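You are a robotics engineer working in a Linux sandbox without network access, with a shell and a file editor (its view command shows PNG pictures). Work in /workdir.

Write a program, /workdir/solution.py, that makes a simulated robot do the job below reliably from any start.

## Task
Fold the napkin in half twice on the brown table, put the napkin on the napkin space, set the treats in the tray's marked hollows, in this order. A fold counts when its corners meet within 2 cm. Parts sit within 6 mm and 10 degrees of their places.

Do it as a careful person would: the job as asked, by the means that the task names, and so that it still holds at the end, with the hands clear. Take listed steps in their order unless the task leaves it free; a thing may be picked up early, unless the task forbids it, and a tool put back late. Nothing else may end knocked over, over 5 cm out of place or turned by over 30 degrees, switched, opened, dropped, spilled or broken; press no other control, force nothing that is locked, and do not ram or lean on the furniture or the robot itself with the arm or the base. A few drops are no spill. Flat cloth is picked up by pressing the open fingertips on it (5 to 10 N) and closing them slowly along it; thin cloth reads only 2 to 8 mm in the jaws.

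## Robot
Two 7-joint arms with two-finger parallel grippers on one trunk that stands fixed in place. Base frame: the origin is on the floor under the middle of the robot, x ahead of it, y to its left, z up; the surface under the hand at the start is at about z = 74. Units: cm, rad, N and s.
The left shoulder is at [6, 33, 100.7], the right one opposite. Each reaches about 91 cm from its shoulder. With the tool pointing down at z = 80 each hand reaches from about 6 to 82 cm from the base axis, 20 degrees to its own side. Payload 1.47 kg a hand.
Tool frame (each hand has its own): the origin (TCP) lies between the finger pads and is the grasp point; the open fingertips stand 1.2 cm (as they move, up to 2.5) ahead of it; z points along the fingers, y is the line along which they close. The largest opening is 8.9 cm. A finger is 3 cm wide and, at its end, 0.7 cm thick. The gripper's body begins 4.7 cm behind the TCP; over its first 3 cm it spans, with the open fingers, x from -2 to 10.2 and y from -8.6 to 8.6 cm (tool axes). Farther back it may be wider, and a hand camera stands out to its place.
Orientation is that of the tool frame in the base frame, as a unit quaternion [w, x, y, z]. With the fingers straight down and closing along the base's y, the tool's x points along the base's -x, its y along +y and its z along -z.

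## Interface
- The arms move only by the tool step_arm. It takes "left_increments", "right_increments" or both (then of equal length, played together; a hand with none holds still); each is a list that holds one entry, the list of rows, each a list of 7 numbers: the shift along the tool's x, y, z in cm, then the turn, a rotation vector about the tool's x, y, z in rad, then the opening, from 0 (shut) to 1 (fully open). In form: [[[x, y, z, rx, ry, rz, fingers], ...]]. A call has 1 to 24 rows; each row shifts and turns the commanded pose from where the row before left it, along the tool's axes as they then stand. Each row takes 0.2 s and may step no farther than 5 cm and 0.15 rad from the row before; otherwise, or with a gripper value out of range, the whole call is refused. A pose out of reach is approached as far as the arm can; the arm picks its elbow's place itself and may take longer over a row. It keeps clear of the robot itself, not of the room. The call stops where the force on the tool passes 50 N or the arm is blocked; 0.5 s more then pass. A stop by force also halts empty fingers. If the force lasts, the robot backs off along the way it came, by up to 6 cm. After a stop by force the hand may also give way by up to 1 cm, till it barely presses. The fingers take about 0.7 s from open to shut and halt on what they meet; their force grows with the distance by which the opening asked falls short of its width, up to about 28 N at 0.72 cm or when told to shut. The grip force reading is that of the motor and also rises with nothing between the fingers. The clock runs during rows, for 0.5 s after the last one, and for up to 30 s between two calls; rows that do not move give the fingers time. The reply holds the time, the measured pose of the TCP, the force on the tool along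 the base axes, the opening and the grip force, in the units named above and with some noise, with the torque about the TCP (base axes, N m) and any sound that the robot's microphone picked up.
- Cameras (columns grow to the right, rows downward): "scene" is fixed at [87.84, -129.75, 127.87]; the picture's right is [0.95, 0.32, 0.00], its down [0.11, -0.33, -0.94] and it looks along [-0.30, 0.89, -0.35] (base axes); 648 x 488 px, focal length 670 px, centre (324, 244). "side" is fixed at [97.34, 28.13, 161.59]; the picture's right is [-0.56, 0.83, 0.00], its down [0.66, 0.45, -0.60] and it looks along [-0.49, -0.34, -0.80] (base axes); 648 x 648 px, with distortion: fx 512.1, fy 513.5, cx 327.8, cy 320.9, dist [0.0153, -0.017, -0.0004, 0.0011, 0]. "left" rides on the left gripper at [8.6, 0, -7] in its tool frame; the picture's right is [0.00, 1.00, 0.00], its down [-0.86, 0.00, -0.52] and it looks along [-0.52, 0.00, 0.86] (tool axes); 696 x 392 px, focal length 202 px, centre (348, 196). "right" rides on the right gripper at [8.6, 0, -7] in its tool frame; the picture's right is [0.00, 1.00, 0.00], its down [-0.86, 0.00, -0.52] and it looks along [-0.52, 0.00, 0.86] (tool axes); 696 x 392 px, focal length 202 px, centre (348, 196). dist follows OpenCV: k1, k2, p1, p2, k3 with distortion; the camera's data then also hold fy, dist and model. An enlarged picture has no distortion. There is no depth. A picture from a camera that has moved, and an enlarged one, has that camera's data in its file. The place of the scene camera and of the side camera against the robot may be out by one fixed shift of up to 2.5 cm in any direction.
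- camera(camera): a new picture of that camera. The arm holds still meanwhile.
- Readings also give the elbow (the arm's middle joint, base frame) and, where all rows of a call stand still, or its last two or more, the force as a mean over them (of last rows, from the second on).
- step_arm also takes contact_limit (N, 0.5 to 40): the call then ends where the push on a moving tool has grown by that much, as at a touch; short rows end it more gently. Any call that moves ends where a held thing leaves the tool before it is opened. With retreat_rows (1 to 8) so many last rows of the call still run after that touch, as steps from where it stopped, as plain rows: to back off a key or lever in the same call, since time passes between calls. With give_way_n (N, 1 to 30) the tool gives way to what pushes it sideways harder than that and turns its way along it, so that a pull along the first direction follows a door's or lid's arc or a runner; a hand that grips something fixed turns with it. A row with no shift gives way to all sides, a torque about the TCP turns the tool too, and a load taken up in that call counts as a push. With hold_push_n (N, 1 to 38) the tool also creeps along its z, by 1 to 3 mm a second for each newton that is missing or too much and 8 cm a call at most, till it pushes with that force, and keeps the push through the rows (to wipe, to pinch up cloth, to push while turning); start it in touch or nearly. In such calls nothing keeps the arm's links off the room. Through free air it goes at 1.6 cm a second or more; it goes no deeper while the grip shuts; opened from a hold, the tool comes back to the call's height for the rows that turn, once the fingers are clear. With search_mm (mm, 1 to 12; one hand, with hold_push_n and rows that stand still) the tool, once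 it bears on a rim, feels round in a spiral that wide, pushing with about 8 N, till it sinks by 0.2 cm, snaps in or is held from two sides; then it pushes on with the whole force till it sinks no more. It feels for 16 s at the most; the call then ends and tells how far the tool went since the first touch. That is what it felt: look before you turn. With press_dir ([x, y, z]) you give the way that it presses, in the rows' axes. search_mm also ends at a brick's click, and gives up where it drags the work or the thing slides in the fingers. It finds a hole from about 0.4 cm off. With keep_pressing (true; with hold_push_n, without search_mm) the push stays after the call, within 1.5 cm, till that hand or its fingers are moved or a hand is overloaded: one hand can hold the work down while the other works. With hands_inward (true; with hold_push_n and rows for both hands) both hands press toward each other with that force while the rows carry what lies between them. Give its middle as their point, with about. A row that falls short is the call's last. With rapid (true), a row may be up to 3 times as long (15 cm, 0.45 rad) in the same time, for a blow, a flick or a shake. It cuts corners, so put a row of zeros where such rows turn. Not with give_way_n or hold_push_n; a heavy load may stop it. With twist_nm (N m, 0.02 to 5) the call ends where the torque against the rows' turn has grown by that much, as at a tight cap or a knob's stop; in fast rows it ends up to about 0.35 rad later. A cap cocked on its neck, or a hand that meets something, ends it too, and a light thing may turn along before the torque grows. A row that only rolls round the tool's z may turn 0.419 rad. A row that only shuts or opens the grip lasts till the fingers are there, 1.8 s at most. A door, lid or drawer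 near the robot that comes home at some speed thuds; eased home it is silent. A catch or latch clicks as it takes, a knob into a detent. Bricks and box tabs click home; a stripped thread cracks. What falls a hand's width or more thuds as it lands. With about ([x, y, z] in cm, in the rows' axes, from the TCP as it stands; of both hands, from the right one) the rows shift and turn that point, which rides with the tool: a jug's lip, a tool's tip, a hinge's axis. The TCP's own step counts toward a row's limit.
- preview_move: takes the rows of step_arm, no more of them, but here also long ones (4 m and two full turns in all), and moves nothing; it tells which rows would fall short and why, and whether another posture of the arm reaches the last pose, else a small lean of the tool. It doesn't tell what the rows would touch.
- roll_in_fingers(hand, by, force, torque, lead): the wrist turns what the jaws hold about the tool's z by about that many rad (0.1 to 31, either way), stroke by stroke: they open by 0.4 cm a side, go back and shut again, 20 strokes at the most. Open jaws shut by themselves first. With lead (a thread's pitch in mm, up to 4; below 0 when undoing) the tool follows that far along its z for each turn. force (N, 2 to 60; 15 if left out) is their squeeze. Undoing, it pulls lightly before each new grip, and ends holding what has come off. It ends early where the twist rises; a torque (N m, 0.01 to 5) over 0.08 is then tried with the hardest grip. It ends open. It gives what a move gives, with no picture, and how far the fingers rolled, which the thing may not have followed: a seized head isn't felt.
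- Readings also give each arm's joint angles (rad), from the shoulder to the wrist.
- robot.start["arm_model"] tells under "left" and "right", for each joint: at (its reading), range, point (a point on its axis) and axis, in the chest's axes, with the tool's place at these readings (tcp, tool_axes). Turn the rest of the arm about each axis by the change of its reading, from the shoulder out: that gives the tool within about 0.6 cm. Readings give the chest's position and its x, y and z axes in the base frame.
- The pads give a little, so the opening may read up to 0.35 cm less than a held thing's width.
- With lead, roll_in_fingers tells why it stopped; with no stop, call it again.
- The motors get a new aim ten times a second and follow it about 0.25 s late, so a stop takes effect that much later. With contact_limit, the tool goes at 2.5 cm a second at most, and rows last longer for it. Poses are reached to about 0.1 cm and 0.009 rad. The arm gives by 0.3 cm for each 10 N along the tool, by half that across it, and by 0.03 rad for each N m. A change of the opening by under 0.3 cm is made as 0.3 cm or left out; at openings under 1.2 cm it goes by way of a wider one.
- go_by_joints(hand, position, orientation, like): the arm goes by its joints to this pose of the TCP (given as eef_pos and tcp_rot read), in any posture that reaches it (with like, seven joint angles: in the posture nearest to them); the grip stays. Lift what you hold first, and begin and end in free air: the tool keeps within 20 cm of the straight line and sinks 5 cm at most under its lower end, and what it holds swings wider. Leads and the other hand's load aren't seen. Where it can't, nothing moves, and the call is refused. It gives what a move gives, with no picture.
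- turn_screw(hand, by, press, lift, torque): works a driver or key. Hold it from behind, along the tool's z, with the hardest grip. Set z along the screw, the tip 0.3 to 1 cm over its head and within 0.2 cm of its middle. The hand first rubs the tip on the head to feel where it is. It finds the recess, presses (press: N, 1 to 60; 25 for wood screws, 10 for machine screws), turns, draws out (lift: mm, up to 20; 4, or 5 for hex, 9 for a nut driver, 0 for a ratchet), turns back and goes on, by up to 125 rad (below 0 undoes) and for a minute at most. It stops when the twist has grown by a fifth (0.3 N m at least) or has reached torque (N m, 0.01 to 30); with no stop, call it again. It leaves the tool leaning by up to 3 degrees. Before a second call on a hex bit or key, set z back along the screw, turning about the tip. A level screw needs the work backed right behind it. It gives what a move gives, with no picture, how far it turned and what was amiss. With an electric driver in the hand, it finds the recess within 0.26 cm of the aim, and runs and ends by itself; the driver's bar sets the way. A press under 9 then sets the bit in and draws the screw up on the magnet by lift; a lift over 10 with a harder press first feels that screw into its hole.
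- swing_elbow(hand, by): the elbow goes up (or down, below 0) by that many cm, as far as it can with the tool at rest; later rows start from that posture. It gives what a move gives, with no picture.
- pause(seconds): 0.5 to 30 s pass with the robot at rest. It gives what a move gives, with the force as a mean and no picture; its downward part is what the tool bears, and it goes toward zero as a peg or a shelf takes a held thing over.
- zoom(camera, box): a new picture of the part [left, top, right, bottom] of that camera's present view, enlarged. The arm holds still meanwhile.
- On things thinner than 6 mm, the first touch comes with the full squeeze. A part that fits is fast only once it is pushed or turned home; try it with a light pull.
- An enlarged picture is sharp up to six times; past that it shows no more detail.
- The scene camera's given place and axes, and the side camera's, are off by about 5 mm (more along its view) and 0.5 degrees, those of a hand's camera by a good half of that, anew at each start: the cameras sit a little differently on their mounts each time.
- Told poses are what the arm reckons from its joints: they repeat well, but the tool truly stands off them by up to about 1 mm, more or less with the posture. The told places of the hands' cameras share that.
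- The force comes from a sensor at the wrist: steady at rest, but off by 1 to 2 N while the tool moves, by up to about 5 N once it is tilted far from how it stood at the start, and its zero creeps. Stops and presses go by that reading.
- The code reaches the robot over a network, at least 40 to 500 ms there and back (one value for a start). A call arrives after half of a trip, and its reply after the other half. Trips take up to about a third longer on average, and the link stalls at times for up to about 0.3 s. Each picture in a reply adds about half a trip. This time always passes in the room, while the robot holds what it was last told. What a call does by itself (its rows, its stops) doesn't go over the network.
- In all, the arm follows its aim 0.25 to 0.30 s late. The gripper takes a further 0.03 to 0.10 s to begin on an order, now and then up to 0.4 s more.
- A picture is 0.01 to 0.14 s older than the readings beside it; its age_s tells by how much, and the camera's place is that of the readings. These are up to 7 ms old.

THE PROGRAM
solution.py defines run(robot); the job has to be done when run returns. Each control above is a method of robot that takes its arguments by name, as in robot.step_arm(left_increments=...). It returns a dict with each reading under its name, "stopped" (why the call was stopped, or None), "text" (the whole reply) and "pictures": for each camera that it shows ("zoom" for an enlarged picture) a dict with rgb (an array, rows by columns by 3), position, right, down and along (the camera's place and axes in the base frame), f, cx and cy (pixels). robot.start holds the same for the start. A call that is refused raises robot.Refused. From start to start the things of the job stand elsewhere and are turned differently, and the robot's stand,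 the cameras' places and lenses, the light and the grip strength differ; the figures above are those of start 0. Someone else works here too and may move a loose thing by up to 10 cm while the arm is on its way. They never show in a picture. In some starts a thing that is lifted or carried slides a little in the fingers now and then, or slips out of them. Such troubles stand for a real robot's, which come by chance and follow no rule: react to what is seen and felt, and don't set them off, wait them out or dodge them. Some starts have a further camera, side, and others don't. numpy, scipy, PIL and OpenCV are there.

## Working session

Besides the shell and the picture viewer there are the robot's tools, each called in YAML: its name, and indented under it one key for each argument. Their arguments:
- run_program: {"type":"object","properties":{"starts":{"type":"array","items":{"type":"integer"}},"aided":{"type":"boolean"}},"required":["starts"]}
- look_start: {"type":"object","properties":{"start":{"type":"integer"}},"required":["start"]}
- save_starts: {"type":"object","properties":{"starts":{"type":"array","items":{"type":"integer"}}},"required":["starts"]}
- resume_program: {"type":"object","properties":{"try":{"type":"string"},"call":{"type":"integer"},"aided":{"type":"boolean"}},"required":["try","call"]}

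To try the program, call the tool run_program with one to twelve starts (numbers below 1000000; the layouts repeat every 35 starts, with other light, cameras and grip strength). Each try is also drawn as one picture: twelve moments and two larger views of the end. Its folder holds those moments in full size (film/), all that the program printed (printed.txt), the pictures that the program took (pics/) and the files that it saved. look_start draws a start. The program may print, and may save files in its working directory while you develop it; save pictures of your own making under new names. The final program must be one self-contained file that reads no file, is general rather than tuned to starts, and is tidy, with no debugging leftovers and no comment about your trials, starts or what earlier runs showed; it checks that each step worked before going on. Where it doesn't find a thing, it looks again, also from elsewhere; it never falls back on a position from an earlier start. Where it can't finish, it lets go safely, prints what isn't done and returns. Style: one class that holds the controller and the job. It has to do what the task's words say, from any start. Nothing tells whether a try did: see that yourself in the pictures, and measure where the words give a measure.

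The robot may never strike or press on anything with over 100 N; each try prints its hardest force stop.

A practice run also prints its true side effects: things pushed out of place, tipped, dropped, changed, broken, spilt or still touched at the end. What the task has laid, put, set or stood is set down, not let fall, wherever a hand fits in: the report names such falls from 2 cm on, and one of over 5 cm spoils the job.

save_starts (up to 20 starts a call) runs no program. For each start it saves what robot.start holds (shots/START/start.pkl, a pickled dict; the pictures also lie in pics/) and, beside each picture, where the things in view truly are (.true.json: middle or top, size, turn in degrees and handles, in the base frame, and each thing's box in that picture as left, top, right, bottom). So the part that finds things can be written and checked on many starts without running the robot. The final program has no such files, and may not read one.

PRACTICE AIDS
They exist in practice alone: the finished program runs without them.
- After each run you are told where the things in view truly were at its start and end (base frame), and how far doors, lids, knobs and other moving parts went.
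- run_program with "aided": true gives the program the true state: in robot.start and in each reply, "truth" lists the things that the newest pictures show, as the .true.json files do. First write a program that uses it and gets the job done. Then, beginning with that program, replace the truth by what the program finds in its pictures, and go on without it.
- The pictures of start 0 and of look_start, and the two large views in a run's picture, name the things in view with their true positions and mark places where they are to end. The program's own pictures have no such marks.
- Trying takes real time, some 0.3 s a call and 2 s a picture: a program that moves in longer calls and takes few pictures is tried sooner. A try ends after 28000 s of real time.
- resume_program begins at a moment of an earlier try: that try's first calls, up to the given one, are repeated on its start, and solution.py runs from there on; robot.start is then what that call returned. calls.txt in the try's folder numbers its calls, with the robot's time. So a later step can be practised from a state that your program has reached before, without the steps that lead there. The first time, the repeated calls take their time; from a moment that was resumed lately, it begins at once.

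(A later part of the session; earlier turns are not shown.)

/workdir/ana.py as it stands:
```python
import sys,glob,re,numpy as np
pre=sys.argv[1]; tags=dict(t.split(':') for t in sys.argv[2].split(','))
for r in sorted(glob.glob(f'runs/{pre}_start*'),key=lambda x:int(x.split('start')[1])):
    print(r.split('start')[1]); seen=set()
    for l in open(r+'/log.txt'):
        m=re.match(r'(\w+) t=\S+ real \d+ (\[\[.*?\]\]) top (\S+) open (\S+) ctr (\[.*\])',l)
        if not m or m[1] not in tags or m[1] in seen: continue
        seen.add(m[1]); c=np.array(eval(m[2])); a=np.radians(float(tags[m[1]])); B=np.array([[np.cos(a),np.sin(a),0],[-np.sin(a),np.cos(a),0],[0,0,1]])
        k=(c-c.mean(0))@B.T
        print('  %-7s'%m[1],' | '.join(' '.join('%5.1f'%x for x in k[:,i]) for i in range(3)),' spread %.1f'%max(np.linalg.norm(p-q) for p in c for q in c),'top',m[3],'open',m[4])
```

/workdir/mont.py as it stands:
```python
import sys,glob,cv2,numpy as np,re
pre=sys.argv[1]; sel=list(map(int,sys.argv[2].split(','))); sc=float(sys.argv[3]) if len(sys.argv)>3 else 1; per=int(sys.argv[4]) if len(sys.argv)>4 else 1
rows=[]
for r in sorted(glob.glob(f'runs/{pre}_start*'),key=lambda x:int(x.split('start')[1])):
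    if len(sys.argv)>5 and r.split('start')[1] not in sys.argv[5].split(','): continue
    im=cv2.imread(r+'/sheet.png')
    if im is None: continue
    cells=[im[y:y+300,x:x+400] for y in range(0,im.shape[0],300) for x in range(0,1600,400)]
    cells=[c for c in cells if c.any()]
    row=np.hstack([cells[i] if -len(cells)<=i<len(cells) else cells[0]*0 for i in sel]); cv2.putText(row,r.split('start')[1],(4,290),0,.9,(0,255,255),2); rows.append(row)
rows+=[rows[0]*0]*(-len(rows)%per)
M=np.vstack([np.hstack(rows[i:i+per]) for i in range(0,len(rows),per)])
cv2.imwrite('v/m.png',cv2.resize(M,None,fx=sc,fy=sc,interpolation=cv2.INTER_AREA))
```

```bash
cd /workdir && for p in 014 015 017; do echo == $p; python ana.py $p open:110,hang2:200,laid2:200,open2:200,end:180; done; diff runs/014_start9/solution.py runs/017_start9/solution.py | grep '^>' | head -40
```

```text
== 014
9
  open      0.4   0.4  -0.4  -0.4 | -16.2  15.8  16.1 -15.7 |  -0.0  -0.0   0.1  -0.0  spread 32.2 top 75.9 open 0.49
  hang2    -0.3   0.3   0.9  -1.0 |  -0.3  -0.2   0.4   0.1 |  -0.2   0.4  -0.1  -0.0  spread 1.9 top 91.6 open 0.07
  laid2    -0.4   0.5   0.4  -0.5 |  -0.0  -0.6   0.3   0.3 |  -0.0   0.1  -0.0  -0.0  spread 1.4 top 78.1 open 0.19
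  open2    -0.5   0.6   0.4  -0.5 |   0.1  -0.6   0.3   0.3 |  -0.0   0.0  -0.0   0.0  spread 1.4 top 76.3 open 0.23
  end      -0.3   0.5   0.0  -0.3 |   0.1  -0.7   0.2   0.3 |   0.0   0.0  -0.1   0.0  spread 1.3 top 76.9 open 0.23
44
  open      0.3   0.5  -0.5  -0.3 | -16.0  15.7  16.1 -15.7 |  -0.0  -0.0   0.1  -0.0  spread 32.1 top 75.7 open 0.5
  hang2    -0.6   0.4   1.3  -1.1 |   0.3  -0.9   0.2   0.3 |  -0.1  -0.1  -0.1   0.4  spread 2.5 top 91.7 open 0.07
  laid2    -0.8   0.6   0.4  -0.2 |   0.2  -0.9   0.1   0.6 |  -0.1   0.0  -0.1   0.1  spread 1.8 top 78.1 open 0.21
  open2    -0.8   0.5   0.4  -0.1 |   0.2  -0.9   0.1   0.7 |  -0.1   0.0  -0.1   0.1  spread 1.7 top 77.5 open 0.23
  end       0.4   0.0   0.4  -0.8 |   0.2  -1.0   0.1   0.7 |   0.2   0.0   0.2  -0.5  spread 1.9 top 77.0 open 0.22
79
  open      0.3   0.4  -0.2  -0.5 | -16.1  15.7  16.1 -15.7 |  -0.0  -0.0   0.1  -0.0  spread 32.2 top 75.7 open 0.5
  hang2    -0.5   0.1   1.5  -1.1 |   0.3  -0.5  -0.1   0.3 |  -0.0   0.0  -0.5   0.5  spread 2.7 top 91.8 open 0.08
  laid2    -0.6   0.4   0.4  -0.2 |   0.2  -0.7   0.0   0.6 |  -0.0   0.0  -0.0   0.0  spread 1.4 top 78.2 open 0.2
  open2    -0.6   0.4   0.4  -0.3 |   0.2  -0.8   0.1   0.5 |  -0.0   0.0  -0.0   0.0  spread 1.5 top 76.4 open 0.24
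  end      -0.5   0.6   0.1  -0.1 |   0.2  -0.7  -0.1   0.5 |  -0.0   0.1  -0.0   0.1  spread 1.5 top 76.3 open 0.24
114
  open      0.2   0.6  -0.4  -0.4 | -16.0  15.7  16.1 -15.8 |  -0.1  -0.1   0.1   0.0  spread 32.2 top 75.8 open 0.5
  hang2     0.0   0.2   1.7  -1.9 |   0.5  -1.0  -0.1   0.6 |   0.1  -0.2  -0.4   0.5  spread 3.8 top 91.7 open 0.07
  laid2    -0.4   0.1   0.4  -0.1 |   0.5  -1.7   0.2   0.9 |  -0.1   0.0  -0.1   0.1  spread 2.6 top 78.3 open 0.2
  open2    -0.5   0.1   0.2   0.2 |   0.5  -1.7   0.2   1.1 |  -0.1   0.0  -0.1   0.1  spread 2.8 top 76.2 open 0.24
  end      -0.2  -0.0  -0.1   0.4 |   0.8  -1.9  -0.2   1.2 |  -0.1   0.0  -0.1   0.1  spread 3.1 top 76.4 open 0.23
149
  open      0.1   0.6  -0.3  -0.3 | -16.0  15.8  16.1 -15.9 |  -0.0  -0.0   0.1  -0.0  spread 32.1 top 75.8 open 0.49
  hang2    -0.0   1.7   1.9  -3.6 |  -0.7  -0.4   0.2   0.9 |  -0.9  -0.0   0.1   1.0  spread 5.6 top 91.8 open 0.09
  laid2    -1.0  -0.2   0.6   0.5 |  -0.4  -0.9   0.5   0.7 |  -0.1   0.0  -0.1   0.1  spread 1.8 top 77.8 open 0.19
  open2    -1.0  -0.1   0.6   0.5 |  -0.2  -0.9   0.5   0.6 |  -0.0  -0.0  -0.0   0.1  spread 1.8 top 76.2 open 0.23
  end       0.6   0.3   0.0  -0.9 |  -0.1  -0.8   0.4   0.4 |  -0.2   0.3   0.4  -0.4  spread 1.8 top 78.2 open 0.22
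184
  open      0.3   0.4  -0.4  -0.3 | -16.1  15.5  16.0 -15.4 |  -0.2  -0.2  -0.1   0.4  spread 32.1 top 76.0 open 0.48
  hang2     0.2  -0.0   1.9  -2.0 |  -0.2  -0.4   0.5   0.0 |  -0.8   0.5   0.0   0.2  spread 3.9 top 91.0 open 0.06
  laid2    -0.6  -0.1   3.2  -2.5 |  -0.1  -0.3   0.4   0.0 |  -1.0   0.7   0.4  -0.1  spread 5.7 top 89.1 open 0.07
  open2    -0.2   0.3   3.1  -3.2 |  -0.1  -0.7   0.3   0.5 |   0.0   0.0   0.0   0.0  spread 6.2 top 82.2 open 0.16
  end      -0.6   0.6   3.9  -3.9 |  -0.2  -0.5   1.1  -0.5 |  -0.2  -0.2   0.7  -0.2  spread 8.0 top 81.1 open 0.16
== 015
9
  open      0.3  -0.1  -0.2   0.1 | -16.1  15.6  16.1 -15.5 |  -0.0  -0.0   0.1  -0.0  spread 32.2 top 75.7 open 0.49
  hang2    -0.8   0.6   1.3  -1.1 |   1.0  -0.3  -0.6  -0.1 |  -0.2   0.5  -0.2  -0.1  spread 2.6 top 91.1 open 0.09
  laid2    -1.0   0.8   0.7  -0.5 |   0.3  -0.6   0.2   0.1 |  -0.0   0.0  -0.0   0.0  spread 2.0 top 77.9 open 0.21
  open2    -0.9   0.8   0.6  -0.5 |   0.2  -0.6   0.2   0.2 |  -0.0   0.0  -0.0   0.0  spread 1.9 top 77.1 open 0.23
  end      -1.1   1.0   0.9  -0.9 |   0.2  -0.3   0.2  -0.2 |  -0.1   0.0  -0.1   0.1  spread 2.2 top 77.6 open 0.21
44
  open      0.0   0.1  -0.2   0.0 | -16.0  15.6  16.1 -15.7 |  -0.0  -0.0   0.0   0.0  spread 32.0 top 75.1 open 0.49
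  hang2    -0.2  -0.2   1.4  -1.0 |   0.3  -0.3  -0.2   0.2 |   0.2   0.2  -0.5   0.0  spread 2.5 top 91.4 open 0.07
  laid2     0.3   0.2  -0.3  -0.1 |   0.5  -0.6  -0.0   0.1 |  -0.0   0.0  -0.0   0.0  spread 1.1 top 77.8 open 0.2
  open2     0.3   0.1  -0.5   0.1 |   0.4  -0.6  -0.1   0.3 |  -0.0   0.0  -0.0   0.0  spread 1.0 top 76.1 open 0.22
  end      -1.5  -1.1   1.0   1.6 |  -0.9  -2.0   1.5   1.5 |   0.2   1.2  -1.0  -0.4  spread 4.7 top 80.1 open 0.2
79
  open     -0.0   0.1  -0.0  -0.1 | -16.2  15.7  15.9 -15.4 |  -0.1  -0.1   0.0   0.2  spread 32.1 top 76.2 open 0.5
  hang2     0.4   0.4   1.4  -2.1 |   0.7  -0.5  -0.0  -0.1 |   0.4  -0.3  -0.4   0.4  spread 3.5 top 91.5 open 0.07
  laid2     0.3   0.1   0.2  -0.6 |   0.8  -0.3   0.2  -0.6 |  -0.0   0.0  -0.0   0.0  spread 1.6 top 78.1 open 0.2
  open2     0.3   0.1   0.0  -0.4 |   0.8  -0.4   0.0  -0.4 |  -0.1   0.0  -0.1   0.1  spread 1.4 top 76.0 open 0.24
  end       0.1  -0.1   0.3  -0.2 |   1.3  -0.1   0.5  -1.7 |  -0.0  -0.0  -0.0   0.2  spread 3.0 top 77.5 open 0.22
114
  open      0.3  -0.2  -0.2   0.1 | -16.1  15.7  16.2 -15.8 |  -0.0  -0.0   0.1  -0.0  spread 32.3 top 76.2 open 0.5
  hang2     0.4  -0.1   0.9  -1.3 |  -0.4   0.4   0.4  -0.4 |  -0.6   0.4  -0.5   0.6  spread 2.6 top 91.2 open 0.07
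  laid2    -1.1   0.7   0.2   0.1 |  -0.8   0.3   0.9  -0.4 |  -0.1   0.0  -0.1   0.1  spread 2.2 top 80.2 open 0.21
  open2    -1.0   0.6   0.2   0.1 |  -0.8   0.3   1.0  -0.5 |  -0.2  -0.0   0.2   0.0  spread 2.2 top 76.1 open 0.24
  end      -1.3  -0.9   3.0  -0.7 |  -2.0  -0.6   2.5   0.2 |  -1.2   0.0   1.0   0.0  spread 6.6 top 80.5 open 0.2
149
  open      0.1   0.0  -0.1  -0.0 | -16.2  15.8  16.1 -15.7 |  -0.0  -0.0   0.0   0.0  spread 32.3 top 75.4 open 0.5
  hang2     0.1   0.4   0.9  -1.4 |   0.0  -0.1  -0.3   0.4 |  -0.5  -0.1  -0.7   1.3  spread 3.1 top 91.6 open 0.07
  laid2    -0.6   0.2  -0.2   0.6 |  -0.1  -0.2  -0.1   0.4 |  -0.1   0.0  -0.1   0.2  spread 1.3 top 77.8 open 0.19
  open2    -0.7   0.1  -0.1   0.6 |  -0.1  -0.3  -0.1   0.5 |  -0.2  -0.1  -0.2   0.4  spread 1.5 top 76.3 open 0.21
  end      -0.6   0.1  -0.2   0.5 |  -0.3  -0.2  -0.2   0.8 |  -0.2  -0.1  -0.2   0.4  spread 1.7 top 76.3 open 0.21
184
  open      0.0   0.6  -0.4  -0.3 | -16.1  15.6  15.9 -15.4 |  -0.0  -0.0   0.0   0.0  spread 32.0 top 75.9 open 0.49
  hang2     0.1   0.4   1.7  -2.2 |   0.3  -0.5   0.1   0.1 |  -0.3   0.0  -0.2   0.5  spread 3.9 top 91.8 open 0.09
  laid2    -0.5   0.2   0.1   0.2 |   0.4  -1.0  -0.1   0.7 |  -0.2   0.1  -0.2   0.2  spread 1.7 top 78.1 open 0.21
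  open2    -0.6   0.2   0.1   0.3 |   0.4  -1.0  -0.2   0.8 |  -0.2   0.2  -0.2   0.1  spread 1.8 top 75.9 open 0.23
  end      -0.5  -0.1  -0.1   0.5 |   0.4  -1.2  -0.2   1.0 |  -0.2   0.2  -0.2   0.2  spread 2.3 top 77.4 open 0.23
== 017
9
  open      0.2  -0.1  -0.1   0.0 | -16.1  15.6  16.1 -15.6 |  -0.0  -0.0   0.0   0.0  spread 32.3 top 75.4 open 0.5
  hang2    -1.4   1.1   2.0  -1.7 |   0.2  -0.5  -0.4   0.7 |   0.5  -0.7  -1.2   1.5  spread 4.7 top 90.9 open 0.08
  open2     0.2  -0.3  -0.7   0.9 |   0.4  -0.9  -0.3   0.7 |  -0.1   0.1  -0.1   0.2  spread 2.0 top 76.6 open 0.22
  end      -0.0   0.0  -0.6   0.6 |   0.5  -0.9  -0.5   1.0 |  -0.1   0.1  -0.1   0.2  spread 2.0 top 76.6 open 0.22
44
  open      0.1  -0.0  -0.1   0.0 | -16.1  15.7  16.1 -15.7 |  -0.0  -0.0   0.0   0.0  spread 32.2 top 75.4 open 0.49
  hang2    -0.5   0.8   1.8  -2.1 |   0.3  -0.2  -0.0  -0.1 |   0.4  -1.0  -1.0   1.6  spread 4.7 top 90.9 open 0.08
  open2     0.3  -0.6  -0.8   1.1 |   0.3  -0.6  -0.1   0.4 |  -0.0   0.3  -0.0  -0.2  spread 2.0 top 77.3 open 0.21
  end       0.1  -0.4  -0.8   1.0 |   0.4  -0.8  -0.4   0.7 |  -0.0   0.3  -0.0  -0.2  spread 2.0 top 77.3 open 0.21
79
  open      0.2  -0.1  -0.1   0.1 | -16.1  15.8  16.1 -15.8 |  -0.0  -0.0   0.0   0.0  spread 32.2 top 75.6 open 0.49
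  hang2    -0.2   0.0   0.3  -0.2 |  -0.2   0.0  -0.2   0.4 |  -0.8   0.4   0.2   0.2  spread 1.1 top 91.2 open 0.09
  open2    -1.1   0.7   0.4  -0.1 |  -0.1  -0.5   0.2   0.5 |  -0.2   0.2  -0.2   0.2  spread 1.9 top 77.3 open 0.22
  end      -0.9   0.8   0.3  -0.1 |  -0.3  -0.3   0.1   0.5 |  -0.0   0.1  -0.0  -0.0  spread 1.7 top 76.2 open 0.23
114
  open      0.1  -0.1  -0.0   0.0 | -16.3  15.7  16.0 -15.5 |  -0.0  -0.0   0.0   0.0  spread 32.3 top 75.7 open 0.5
  hang2    -0.4  -0.3   1.5  -0.8 |   0.2   0.4  -0.3  -0.4 |  -0.3  -0.2  -0.5   1.0  spread 2.7 top 91.8 open 0.1
  open2    -0.6  -0.0  -0.2   0.8 |   0.3  -0.2  -0.7   0.5 |  -0.1  -0.1  -0.1   0.4  spread 1.6 top 78.8 open 0.2
  end      -0.6   0.0  -0.1   0.7 |   0.1  -0.2  -0.5   0.6 |  -0.1  -0.0  -0.1   0.3  spread 1.4 top 76.2 open 0.22
149
  open      0.0  -0.0  -0.1   0.1 | -16.1  15.7  16.1 -15.7 |  -0.0  -0.0   0.0   0.0  spread 32.2 top 75.3 open 0.5
  hang2    -0.3   0.1   1.1  -0.8 |   1.1  -0.2  -0.5  -0.4 |   0.1  -0.3  -0.5   0.7  spread 2.3 top 91.7 open 0.1
  open2     0.0  -0.3  -0.4   0.7 |   0.9  -0.6  -1.1   0.8 |  -0.0  -0.0  -0.0   0.2  spread 2.1 top 79.1 open 0.21
  end       0.1  -0.8   0.8  -0.2 |  -0.6  -0.6  -1.8   2.9 |   0.0   0.0   0.0   0.0  spread 4.8 top 78.9 open 0.17
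184
  open      0.0   0.1  -0.1  -0.0 | -16.2  15.7  16.0 -15.4 |  -0.1  -0.1   0.0   0.2  spread 32.2 top 76.1 open 0.5
  hang2    -0.5   0.7   0.9  -1.0 |  -0.2   0.1   1.0  -1.0 |  -0.3   0.2   0.0   0.2  spread 2.7 top 91.1 open 0.08
  open2    -1.0   1.1   0.1  -0.3 |  -0.9   0.3   0.7  -0.2 |  -0.3   0.4  -1.0   1.0  spread 2.5 top 78.5 open 0.22
  end      -0.6   0.5   0.0   0.0 |  -1.0   0.4   0.7  -0.0 |  -0.2  -0.1  -0.2   0.4  spread 1.8 top 77.7 open 0.22
> # shift, t2, w2
> V=[(.5,0,7),(.8,0,7),(.3,20,7),(.5,20,7),(.3,30,7),(.3,20,6.4)]
>     d=Dev(robot); d.setup(); v=V[(d.start_no()-9)//35]; sh,t2,w2=v; w=4.5; t1,t3,ex,half,tau,ts=30,30,5,6.2,10,42
>     ws=d.press(H,w); Lh=16-w/2; p1=20; e=dirv(p1+90); pts=laypts(M+e*5.5+[1,-4,0],e,Lh,zend=74.8+t1*.012)
>     pts=pts+[pts[-1]+e*t1*.02]
>     d.both(L,step=2.5)
>     F=lambda p,t,g=None:pairt(p,p1,14,0,True,e,t,g)
>     d.both([F(p,t) for p,t in zip(pts[1:],np.interp(range(len(pts)-1),[1,len(pts)-3],[0,t1]))],step=2.5)
>     d.both(release(F,pts[-1],e,t1))
>     u=c[0]+c[3]-c[1]-c[2]; p2=np.degrees(np.arctan2(u[1],u[0]))+90; M=c.mean(0)+dirv(p2)*7.7+dirv(p2-90)*sh
>     e=dirv(p2+90); Lh=16-w2/2; pts=laypts(M+e*(15-w2/2),e,Lh,zend=75.5)
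>     pts=[p-e*(ex-2) for p in pts]+[pts[-1],pts[-1]-UP*(.5-t2*.01)]
>     F=lambda p,t,g=None:pairt(p,p2,half,tau,False,e,t,g)
>     d.both([F(p,t) for p,t in zip(pts[1:],np.interp(range(len(pts)-1),[1,len(pts)-4],[0,t2]))],step=2.)
>     L=release(F,pts[-1],e,t2); d.both(L[:-1]+[F(pts[-1]+e*5+UP*7,25)])
>     w=4.; G=at(pts[-1]+e*.6,74.1+.7*np.sin(np.radians(ts))); S=lambda p,w=w:scoop2(p,p2,half,tau,e,ts,w)
>     d.both([S(G+e*4.5+UP*z) for z in(4,0)]); d.both([S(G)],step=.7); d.show('scoop'); d.snap('down',G,12)
>     d.both([S(G,x) for x in list(np.linspace(w,0,9)[1:])+[0,0]])
>     ws+=[d.last[h+'_grip_width'] for h in H]
>     d.both([F(at(G-e*4,82),25),F(at(G-e*7,92),10)],step=2.5); d.snap('hang3',at(G-e*7,86),14)
>     T=np.array([40.6,-24.9,74.8]); e3=dirv(180); Lh=13.5; end=T+e3*(Lh-8.3)
>     pts=[p+UP*.8 for p in laypts(end,e3,Lh,extra=1,zend=75.3)]
>     tl=[10,10]+list(np.linspace(10,t3,len(pts)-1)[1:])
>     G=lambda p,t,g=None:pairt(p,90,half,tau,False,e3,t,g)
>     d.both([G(at(pts[0],93),10)],step=3.5); d.both([G(p,t) for p,t in zip(pts,tl)],step=2.); d.snap('laid3',T,16)
>     d.both(release(G,pts[-1],e3,t3)[:-1]+[G(pts[-1]+e3*4+UP*12,25)])
```

```bash
cd /workdir && python mont.py 014 0,1,3,4,5,6,7,9 1 1 9,79 && python - <<'E'
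import cv2,numpy as np
im=cv2.imread('v/m.png'); a=np.vstack([im[:300,:1600],im[:300,1600:],im[300:,:1600],im[300:,1600:]]); cv2.imwrite('v/m.png',a)
E
```

```text
(no output)
```

View /workdir/v/m.png

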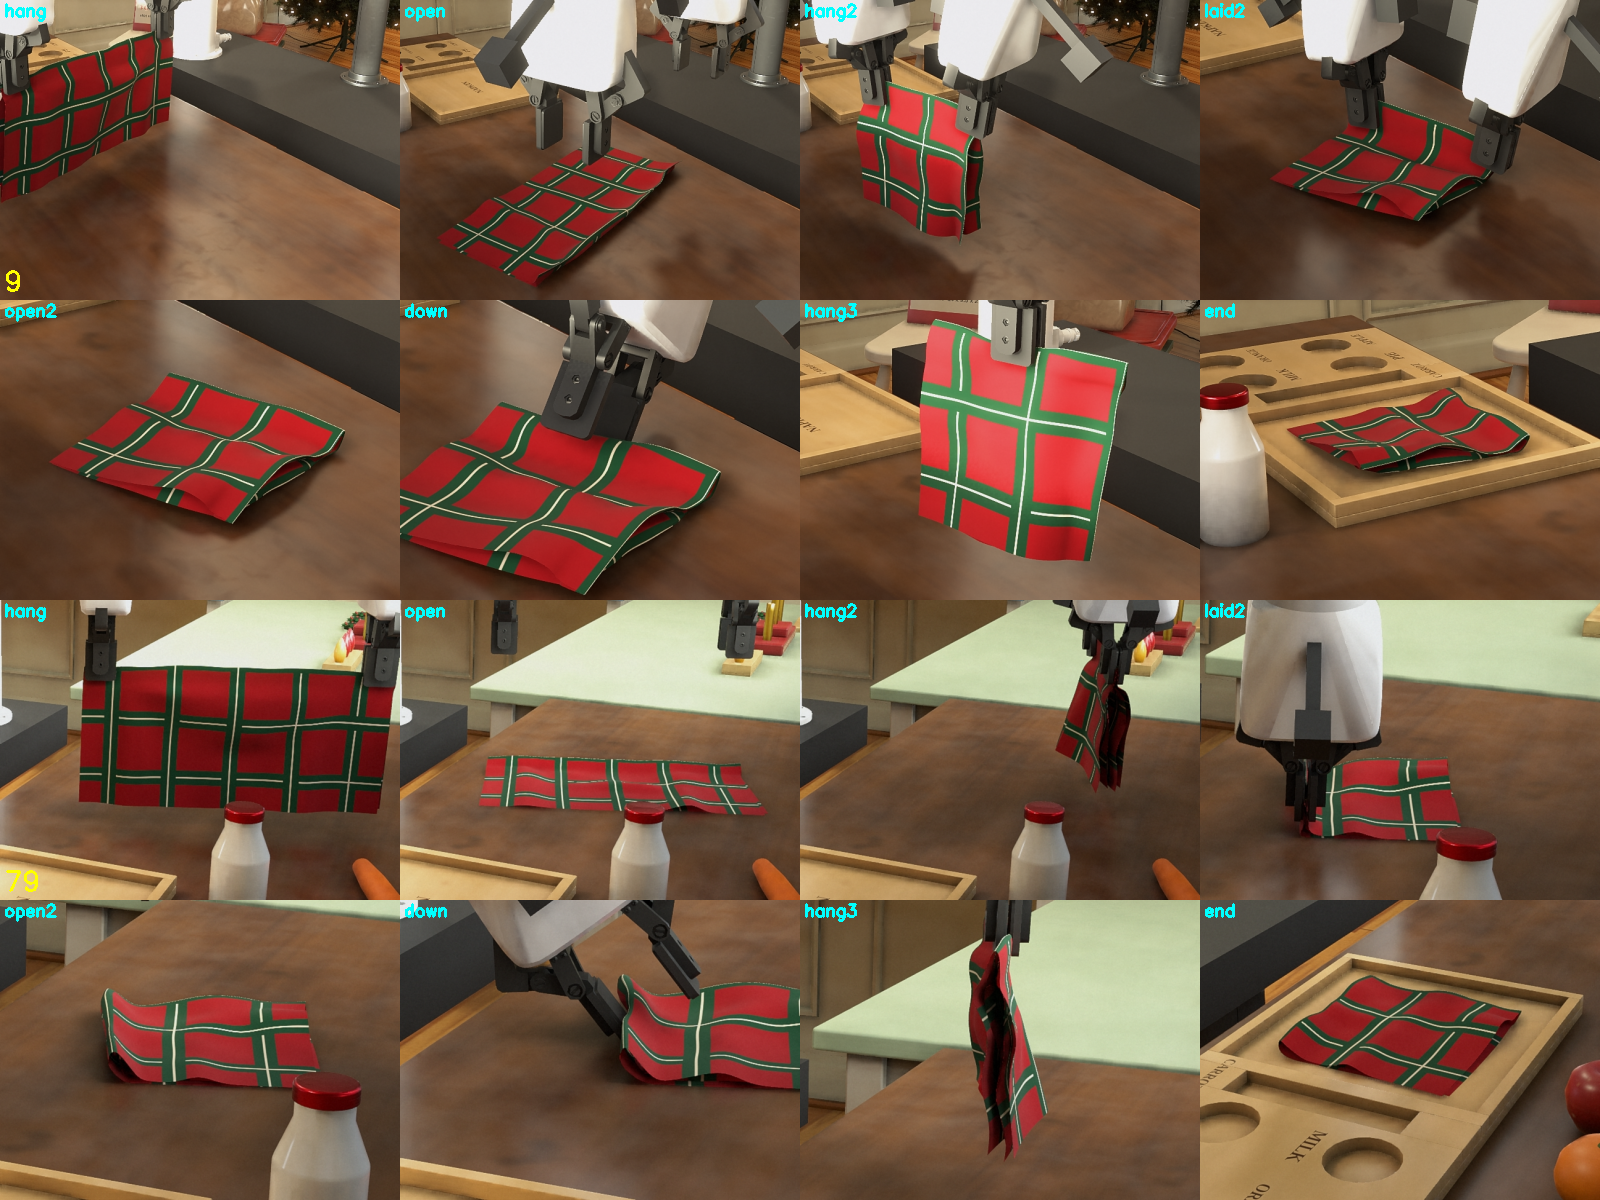

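```bash
cd /workdir && python - <<'E'
import cv2,numpy as np
rows=[np.hstack([cv2.imread(f'shots/{s}/pics/000_{h}.png') for h in('left','right')]) for s in(1,8,15)]
cv2.imwrite('v/m.png',np.vstack(rows))
import pickle
for s in range(20):
    d=pickle.load(open(f'shots/{s}/start.pkl','rb')); print(s,d['left_eef_pos'],d['right_eef_pos'],d['left_tcp_rot'],round(d['pictures']['left']['f'],1),d['pictures']['left']['rgb'].shape,round(d['pictures']['right']['f'],1),list(d['pictures']))
print({k:(v if k!='rgb' else v.shape) for k,v in d['pictures']['left'].items()})
print(d['arm_model']['left'])
E
```

```text
0 [38.72, 5.76, 106.33] [44.48, -34.42, 105.03] [0.0, 0.0, 1.0, -0.001] 201.7 (392, 696, 3) 201.7 ['scene', 'right', 'left', 'side']
1 [38.25, 8.55, 105.9] [47.8, -32.7, 105.09] [0.0, 0.0, 1.0, 0.0] 201.7 (392, 696, 3) 201.7 ['scene', 'right', 'left', 'side']
2 [36.81, 13.39, 108.44] [42.48, -18.4, 103.69] [0.0, 0.001, 1.0, 0.0] 201.7 (392, 696, 3) 201.7 ['scene', 'right', 'left', 'side']
3 [43.04, 16.98, 101.36] [41.12, -21.34, 105.06] [0.0, 0.001, 1.0, 0.0] 201.7 (392, 696, 3) 201.7 ['scene', 'right', 'left', 'side']
4 [57.79, 3.12, 98.28] [26.73, -67.28, 100.31] [0.0, 0.001, 1.0, 0.0] 201.7 (392, 696, 3) 201.7 ['scene', 'right', 'left', 'side']
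5 [38.31, 8.09, 106.6] [28.54, -66.07, 105.21] [0.0, 0.001, 1.0, 0.0] 201.7 (392, 696, 3) 201.7 ['scene', 'right', 'left', 'side']
6 [42.71, 17.8, 99.93] [41.18, -21.14, 104.64] [0.0, 0.0, 1.0, 0.0] 201.7 (392, 696, 3) 201.7 ['scene', 'right', 'left', 'side']
7 [48.89, 7.63, 102.0] [43.51, -24.89, 108.69] [0.0, -0.001, 1.0, 0.001] 201.7 (392, 696, 3) 201.7 ['scene', 'right', 'left', 'side']
8 [41.96, 19.6, 106.82] [37.54, -57.68, 107.65] [0.0, 0.0, 1.0, 0.0] 201.7 (392, 696, 3) 201.7 ['scene', 'right', 'left', 'side']
9 [38.94, 3.93, 107.12] [42.21, -32.76, 106.51] [0.0, 0.001, 1.0, 0.0] 201.7 (392, 696, 3) 201.7 ['scene', 'right', 'left', 'side']
10 [44.05, 14.21, 99.55] [33.86, -61.73, 101.97] [0.0, 0.0, 1.0, 0.0] 201.7 (392, 696, 3) 201.7 ['scene', 'right', 'left', 'side']
11 [43.25, 16.6, 106.42] [43.56, -15.58, 99.99] [-0.001, -0.003, 1.0, -0.003] 201.7 (392, 696, 3) 201.7 ['scene', 'right', 'left', 'side']
12 [43.35, 23.95, 101.45] [43.19, -16.6, 99.99] [0.001, 0.0, 1.0, -0.001] 201.7 (392, 696, 3) 201.7 ['scene', 'right', 'left', 'side']
13 [48.26, 8.73, 104.65] [46.15, -34.55, 106.37] [0.0, 0.0, 1.0, 0.0] 201.7 (392, 696, 3) 201.7 ['scene', 'right', 'left', 'side']
14 [45.6, 7.98, 100.16] [48.22, -34.56, 100.76] [0.0, 0.0, 1.0, 0.0] 201.7 (392, 696, 3) 201.7 ['scene', 'right', 'left', 'side']
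15 [46.0, -5.25, 102.14] [42.9, -47.6, 100.43] [0.0, 0.001, 1.0, 0.0] 201.7 (392, 696, 3) 201.7 ['scene', 'right', 'left', 'side']
16 [37.85, 10.14, 106.37] [41.9, -19.6, 105.96] [0.001, -0.001, 1.0, -0.001] 201.7 (392, 696, 3) 201.7 ['scene', 'right', 'left', 'side']
17 [44.3, 13.5, 100.67] [49.28, -28.87, 100.21] [0.0, 0.001, 1.0, 0.0] 201.7 (392, 696, 3) 201.7 ['scene', 'right', 'left', 'side']
18 [43.58, 15.6, 106.69] [40.83, -21.78, 107.41] [0.0, 0.001, 1.0, 0.0] 201.7 (392, 696, 3) 201.7 ['scene', 'right', 'left', 'side']
19 [45.05, 10.5, 99.54] [47.11, -36.72, 98.08] [0.0, 0.001, 1.0, 0.0] 201.7 (392, 696, 3) 201.7 ['scene', 'right', 'left', 'side']
{'position': array([ 36.42,  10.41, 106.47]), 'right': array([2.5e-03, 1.0e+00, 3.0e-04]), 'down': array([ 0.8562, -0.0022,  0.5167]), 'along': array([ 0.5167, -0.0011, -0.8562]), 'f': 201.7, 'cx': 348.0, 'cy': 196.0, 'age_s': 0.13, 'rgb': (392, 696, 3)}
{'at': [0.47264, -0.07959, 0.04817, 2.04779, 0.00436, 1.17373, -2.62306], 'range': [[-3.05433, 3.05433], [-2.02458, 2.05949], [-3.05433, 3.05433], [-0.05236, 3.15905], [-3.05433, 3.05433], [-1.65806, 3.10669], [-3.05433, 3.05433]], 'point': [[6.0, 33.0, 0.0], [6.0, 33.0, 0.0], [3.92, 34.06, 29.21], [8.46, 31.46, 29.62], [38.47, 14.27, 23.51], [38.47, 14.27, 23.51], [45.07, 10.5, 13.81]], 'axis': [[0.0, 0.0, -1.0], [0.4552, 0.8904, 0.0], [0.0708, -0.0362, -0.9968], [0.4975, 0.8675, 0.0038], [-0.8006, 0.4575, 0.387], [0.4961, 0.8683, -0.0001], [0.0004, -0.0001, 1.0]], 'slides': [False, False, False, False, False, False, False], 'tcp': [45.06, 10.5, -1.17], 'tool_axes': [[-1.0, 0.0005, 0.0004], [0.0005, 1.0, 0.0001], [-0.0004, 0.0001, -1.0]]}
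```

View /workdir/v/m.png

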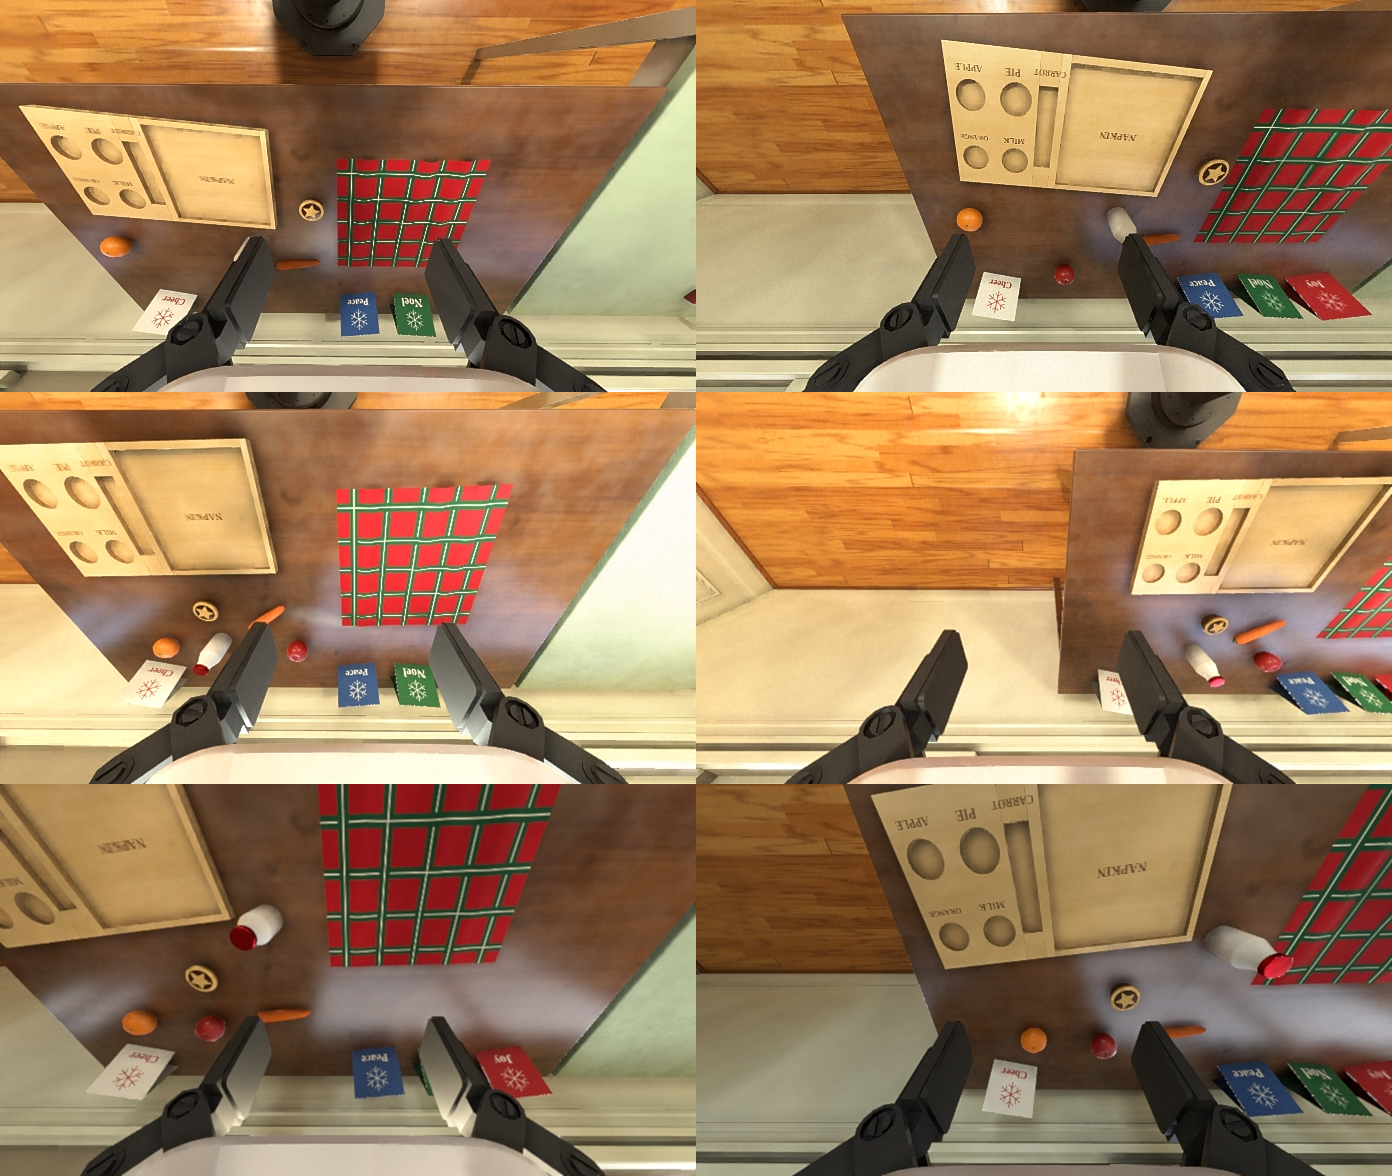

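```bash
mkdir -p /workdir/src && cd /workdir && cat > src/a_head.py <<'E'
"""Fold a napkin twice, lay it on its space in the tray, then set the treats in their hollows."""
import cv2
import numpy as np
from scipy import ndimage, optimize
from scipy.spatial.transform import Rotation

HANDS = ('left', 'right')
UP = np.array([0., 0., 1.])
TABLE = 74.0
FULL_OPENING = 8.89
CAMERA_IN_TOOL = np.array([8.6, 0., -7.])
CLEAR_RAY = np.array([-0.24, 0., 0.97])  # middle of the view that the fingers leave free (tool axes)
REST_POSTURE = np.array([0., 0., 0., 2., 0., 1., 0.])


class Failed(Exception):
    """A step could not be done."""


def heading(degrees):
    return np.array([np.cos(np.radians(degrees)), np.sin(np.radians(degrees)), 0.])


def bearing(v):
    return np.degrees(np.arctan2(v[1], v[0]))


def wrap(degrees, period=360.):
    return (degrees + period / 2) % period - period / 2


def at(point, z):
    return np.array([point[0], point[1], z], float)


def apart(a, b):
    return np.hypot(a[0] - b[0], a[1] - b[1])


def turn(axis, degrees):
    return Rotation.from_rotvec(np.asarray(axis) * np.radians(degrees)).as_matrix()


def leaning(toward, degrees):
    """Rotation that tips the hand's body toward a bearing."""
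    return turn(heading(toward + 90), degrees)


def pointing_down(camera_side):
    """Tool axes with the fingers straight down and the camera on the given bearing."""
    return np.stack([heading(camera_side), heading(camera_side - 90), -UP], axis=1)


def tip_ahead(opening):
    """How far the fingertips stand ahead of the TCP."""
    return np.interp(opening, [0, 3, 4.5, 6, 7, 8, 8.9], [2.5, 2.47, 2.36, 2.15, 1.9, 1.6, 1.2])

E
cat > src/b_motion.py <<'E'

class TreatTrayJob:
    def __init__(self, robot):
        self.robot = robot
        self.now = robot.start
        self.chest = np.array(robot.start['chest position'], float)
        self.opening = {h: min(FULL_OPENING, robot.start[h + '_grip_width']) for h in HANDS}
        self.mount = {h: np.zeros(6) for h in HANDS}

    # ---------------------------------------------------------------- arms

    def call(self, control, **arguments):
        reply = getattr(self.robot, control)(**arguments)
        if 'left_eef_pos' in reply:
            self.now = reply
        return reply

    def pose(self, hand):
        w, x, y, z = self.now[hand + '_tcp_rot']
        return np.array(self.now[hand + '_eef_pos'], float), Rotation.from_quat([x, y, z, w]).as_matrix()

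    def width(self, hand):
        return self.now[hand + '_grip_width']

    def shoulder(self, hand):
        return self.chest + self.robot.start['arm_model'][hand]['point'][0]

    def outward(self, hand, point):
        return bearing(point - self.shoulder(hand))

    def spare_reach(self, hand, position, axes):
        """Length left in the arm at this pose, below zero when it is out of reach."""
        span = position - 24.7 * axes[:, 2] - self.shoulder(hand)
        along = span @ axes[:, 2]
        return 64.9 - np.hypot(along, np.sqrt(span @ span - along ** 2) - 7.6)

    def posture(self, hand, position, axes):
        """Joint angles for a pose, with the elbow up and the wrist far from its limits."""
        model = self.robot.start['arm_model'][hand]
        points, directions = np.array(model['point']) + self.chest, np.array(model['axis'], float)
        low, high = np.array(model['range']).T
        angles = REST_POSTURE.copy()
        for step in range(80):
            rotation, shift, joints = np.eye(3), np.zeros(3), []
            for point, axis, change in zip(points, directions, angles - model['at']):
                joints.append((rotation @ point + shift, rotation @ axis))
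                local = turn(axis, np.degrees(change))
                shift, rotation = shift + rotation @ (point - local @ point), rotation @ local
            tcp = rotation @ (self.chest + model['tcp']) + shift
            twist = Rotation.from_matrix(axes @ np.array(model['tool_axes']) @ rotation.T).as_rotvec()
            error = np.r_[(position - tcp) / 30, twist]
            if step >= 40 and np.linalg.norm(error) < 2e-3:
                break
            jacobian = np.array([np.r_[np.cross(a, tcp - p) / 30, a] for p, a in joints]).T
            inverse = jacobian.T @ np.linalg.inv(jacobian @ jacobian.T + 1e-3 * np.eye(6))
            change = inverse @ error
            if step < 40:
                change += 0.3 * (np.eye(7) - inverse @ jacobian) @ (REST_POSTURE - angles)
            angles = np.clip(angles + change / max(1, np.abs(change).max() / 0.4), low + 0.08, high - 0.08)
        return angles

    def follow(self, waypoints, step=4.0, **options):
        """Move through waypoints {hand: (position, axes, opening or None)}; True if the last was reached."""
        last = {h: self.pose(h) for h in waypoints[0]}
        rows = {h: [] for h in last}
        for waypoint in waypoints:
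            twists = {h: Rotation.from_matrix(last[h][1].T @ waypoint[h][1]).as_rotvec() for h in last}
            count = int(np.ceil(max(max(np.linalg.norm(waypoint[h][0] - last[h][0]) / step,
                                        np.linalg.norm(twists[h]) / 0.14, 0.5) for h in last)))
            for hand, (position, axes, opening) in waypoint.items():
                if opening is not None:
                    self.opening[hand] = opening
                shift, frame = (position - last[hand][0]) / count, last[hand][1]
                for _ in range(count):
                    row = np.r_[frame.T @ shift, twists[hand] / count, self.opening[hand] / FULL_OPENING]
                    rows[hand].append(row.tolist())
                    frame = frame @ Rotation.from_rotvec(twists[hand] / count).as_matrix()
                last[hand] = position, axes
        for first in range(0, len(rows[hand]), 24):
            increments = {h + '_increments': [rows[h][first:first + 24]] for h in rows}
            if self.call('step_arm', **increments, **options)['stopped']:
                return False
        return all(self.is_at(h, *last[h]) for h in last)

    def is_at(self, hand, position, axes):
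        here, frame = self.pose(hand)
        return np.linalg.norm(here - position) < 0.6 and Rotation.from_matrix(frame.T @ axes).magnitude() < 0.05

    def move(self, hand, position, axes=None, opening=None, **options):
        axes = self.pose(hand)[1] if axes is None else axes
        return self.follow([{hand: (position, axes, opening)}], **options)

    def travel(self, hand, position, axes, opening=None):
        """Bring an empty hand to a pose in free air, in a good posture."""
        here, frame = self.pose(hand)
        if here[2] < TABLE + 19:
            self.move(hand, at(here, TABLE + 20))
        high = at(position, max(position[2], TABLE + 20))
        x, y, z, w = Rotation.from_matrix(axes).as_quat().tolist()
        try:
            self.call('go_by_joints', hand=hand, position=high.tolist(), orientation=[w, x, y, z],
                      like=self.posture(hand, high, axes).tolist())
        except self.robot.Refused:
            self.move(hand, high, axes)
        if opening is None and self.is_at(hand, position, axes):
            return True
        return self.follow([{hand: (high, axes, opening)}, {hand: (position, axes, None)}])

    def park(self, hand):
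        side = 1 if hand == 'left' else -1
        self.travel(hand, self.shoulder(hand) + [36, 14 * side, 10], pointing_down(20 * side), FULL_OPENING)

E
cat > src/c_camera.py <<'E'
    # ------------------------------------------------------------- cameras

    def projection(self, picture, mount=None):
        """3 x 4 camera matrix of a hand's picture, with the camera's mounting error taken out."""
        mount = self.mount[picture['hand']] if mount is None else mount
        told = np.array([picture['right'], picture['down'], picture['along']])
        axes = Rotation.from_rotvec(mount[3:]).as_matrix() @ told
        lens = np.array([[picture['f'], 0, picture['cx'] - 0.5], [0, picture['f'], picture['cy'] - 0.5], [0, 0, 1]])
        return lens @ np.c_[axes, -axes @ (picture['position'] + told.T @ mount[:3])]

    def pixels(self, picture, points, mount=None):
        matrix = self.projection(picture, mount)
        seen = np.asarray(points) @ matrix[:, :3].T + matrix[:, 3]
        return seen[..., :2] / seen[..., 2:]

    def on_plane(self, picture, pixels, z):
        matrix = self.projection(picture)
        inverse = np.linalg.inv(matrix[:, :3])
        eye = -inverse @ matrix[:, 3]
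        pixels = np.asarray(pixels, float)
        rays = np.concatenate([pixels, np.ones_like(pixels[..., :1])], axis=-1) @ inverse.T
        return eye + rays * (z - eye[2]) / rays[..., 2:]

    def shoot(self, hand, target, radius):
        """Enlarged picture of a ball of this radius round the target, from where the hand is."""
        position, axes = self.pose(hand)
        corners = target + radius * np.array([heading(a) for a in range(0, 360, 30)])
        x, y, z = ((corners - position) @ axes - CAMERA_IN_TOOL).T
        depth = np.maximum(0.856 * z - 0.517 * x, 1)
        lens = self.robot.start['pictures'][hand]
        size = np.array(lens['rgb'].shape[1::-1])
        seen = lens['f'] * np.c_[y, -0.856 * x - 0.517 * z] / depth[:, None] + [lens['cx'], lens['cy']]
        low, high = np.clip(seen.min(0), 0, size), np.clip(seen.max(0), 0, size)
        extent = size * np.clip(np.max((high - low) / size), 1 / 6, 1)
        low = np.clip((low + high - extent) / 2, 0, size - extent)
        reply = self.call('zoom', camera=hand, box=np.r_[low, low + extent].round().astype(int).tolist())
        return dict(reply['pictures']['zoom'], hand=hand)

    def viewpoint(self, hand, target, distance, swing=0.):
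        """Pose from which the camera sees the target; swing turns the camera round from the far side."""
        out = self.outward(hand, target)
        for lean in range(-14 if swing == 0 else 0, 50, 4):
            axes = leaning(out + 180, abs(lean) if lean < 0 else lean) @ pointing_down(out + swing)
            position = target - axes @ (distance * CLEAR_RAY + CAMERA_IN_TOOL)
            if self.spare_reach(hand, position, axes) > 2:
                break
        return position, axes

    def look(self, hand, target, radius, distance, swing=0.):
        self.travel(hand, *self.viewpoint(hand, target, distance, swing))
        return self.shoot(hand, target, radius)

E
cat > build.py <<'E'
import sys,glob
core=''.join(open(f).read() for f in sorted(glob.glob('/workdir/src/*.py')))
open('/workdir/core.py','w').write(core)
tail=open(sys.argv[1]).read() if len(sys.argv)>1 else ''
open('/workdir/solution.py','w').write(core+tail)
E
mkdir -p exp && cat > exp/collect.py <<'E'

import pickle,time
def run(robot):
    j=TreatTrayJob(robot); out={}; T={}
    def keep(k,p):
        for t in j.now.get('truth') or []: T.setdefault(t['name'],t)
        p=dict(p); p['rgb']=cv2.imencode('.png',p['rgb'])[1]; p['pose']=j.pose(p['hand']); p['q']=j.now[p['hand']+'_joint angles']; out[k]=p
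    for t in robot.start['truth']: T.setdefault(t['name'],t)
    for h,s in(('right',-1),('left',1)):
        R=leaning(180,15)@pointing_down(0); cam=np.array([58,26*s-5,130.])
        ok=j.travel(h,cam-R@CAMERA_IN_TOOL,R,FULL_OPENING)
        if not ok: print('survey',h,j.now['text'][:200])
    for h in HANDS:
        keep('survey_'+h,dict(j.call('zoom',camera=h,box=[128,0,568,248])['pictures']['zoom'],hand=h))
    N=np.array(T['napkin']['centre']); Tr=np.array(T['wooden treat tray']['centre'])
    for h in HANDS:
        j.park('right' if h=='left' else 'left')
        for i,(d,sw) in enumerate([(42,-90),(30,0),(42,90)]):
            keep(f'nap_{h}{i}',j.look(h,N,19,d,sw))
            if not j.is_at(h,*j.viewpoint(h,N,d,sw)): print('short',h,i,j.now['text'][:200])
    keep('tray0',j.look('right',Tr,17,40))
    for n in T:
        if any(k in n for k in('milk','pie','orange','apple','carrot')):
            c=np.array(T[n]['centre']); keep('t0_'+n,j.look('right',c,12,28))
    print('t',j.now['time_s'])
    pickle.dump((out,T,{k:v for k,v in robot.start.items() if k!='pictures'}),open('data.pkl','wb'))
E
python build.py exp/collect.py && python -c "
import solution,pickle,numpy as np
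class R: start=pickle.load(open('shots/8/start.pkl','rb'))
j=solution.TreatTrayJob(R)
import time;t=time.time()
for h in('left','right'):
  for d,sw in [(42,-90),(30,0),(42,90)]:
    p,A=j.viewpoint(h,np.array([53,33,74.]),d,sw); print(h,p.round(1),A[:,2].round(2),j.posture(h,p,A).round(2))
print(time.time()-t)
"
```

```text
left [ 53.   31.5 107.7] [ 0.  0. -1.] [ 0.03 -0.03 -0.    1.76 -0.    1.41 -1.54]
left [46.3 33.  95.1] [ 0.24 -0.   -0.97] [-0.   -0.37 -0.    2.54 -0.    0.73 -0.  ]
left [ 53.   34.5 107.7] [ 0.  0. -1.] [-0.03 -0.03  0.    1.76  0.    1.41  1.54]
right [ 47.5  22.7 105.7] [ 0.2   0.28 -0.94] [ 0.87  0.51  0.08  1.21 -0.04  1.07  1.57]
right [48.3 26.4 94.6] [ 0.18  0.25 -0.95] [ 0.81  0.72  0.23  1.19 -0.19  0.93  0.09]
right [ 45.1  24.5 105.7] [ 0.2   0.28 -0.94] [ 0.65  0.55  0.49  1.21 -0.31  1.1  -1.39]
0.17536354064941406
```

```bash
cd /workdir && python - <<'E'
s=open('src/c_camera.py').read()
s=s.replace("""        for lean in range(-14 if swing == 0 else 0, 50, 4):
            axes = leaning(out + 180, abs(lean) if lean < 0 else lean) @ pointing_down(out + swing)
""","""        overhead = leaning(out + swing + 180, 14) @ pointing_down(out + swing)
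        for lean in range(0, 50, 4):
            axes = leaning(out + 180, lean) @ overhead
""")
open('src/c_camera.py','w').write(s)
E
python build.py exp/collect.py
```

```text
(no output)
```

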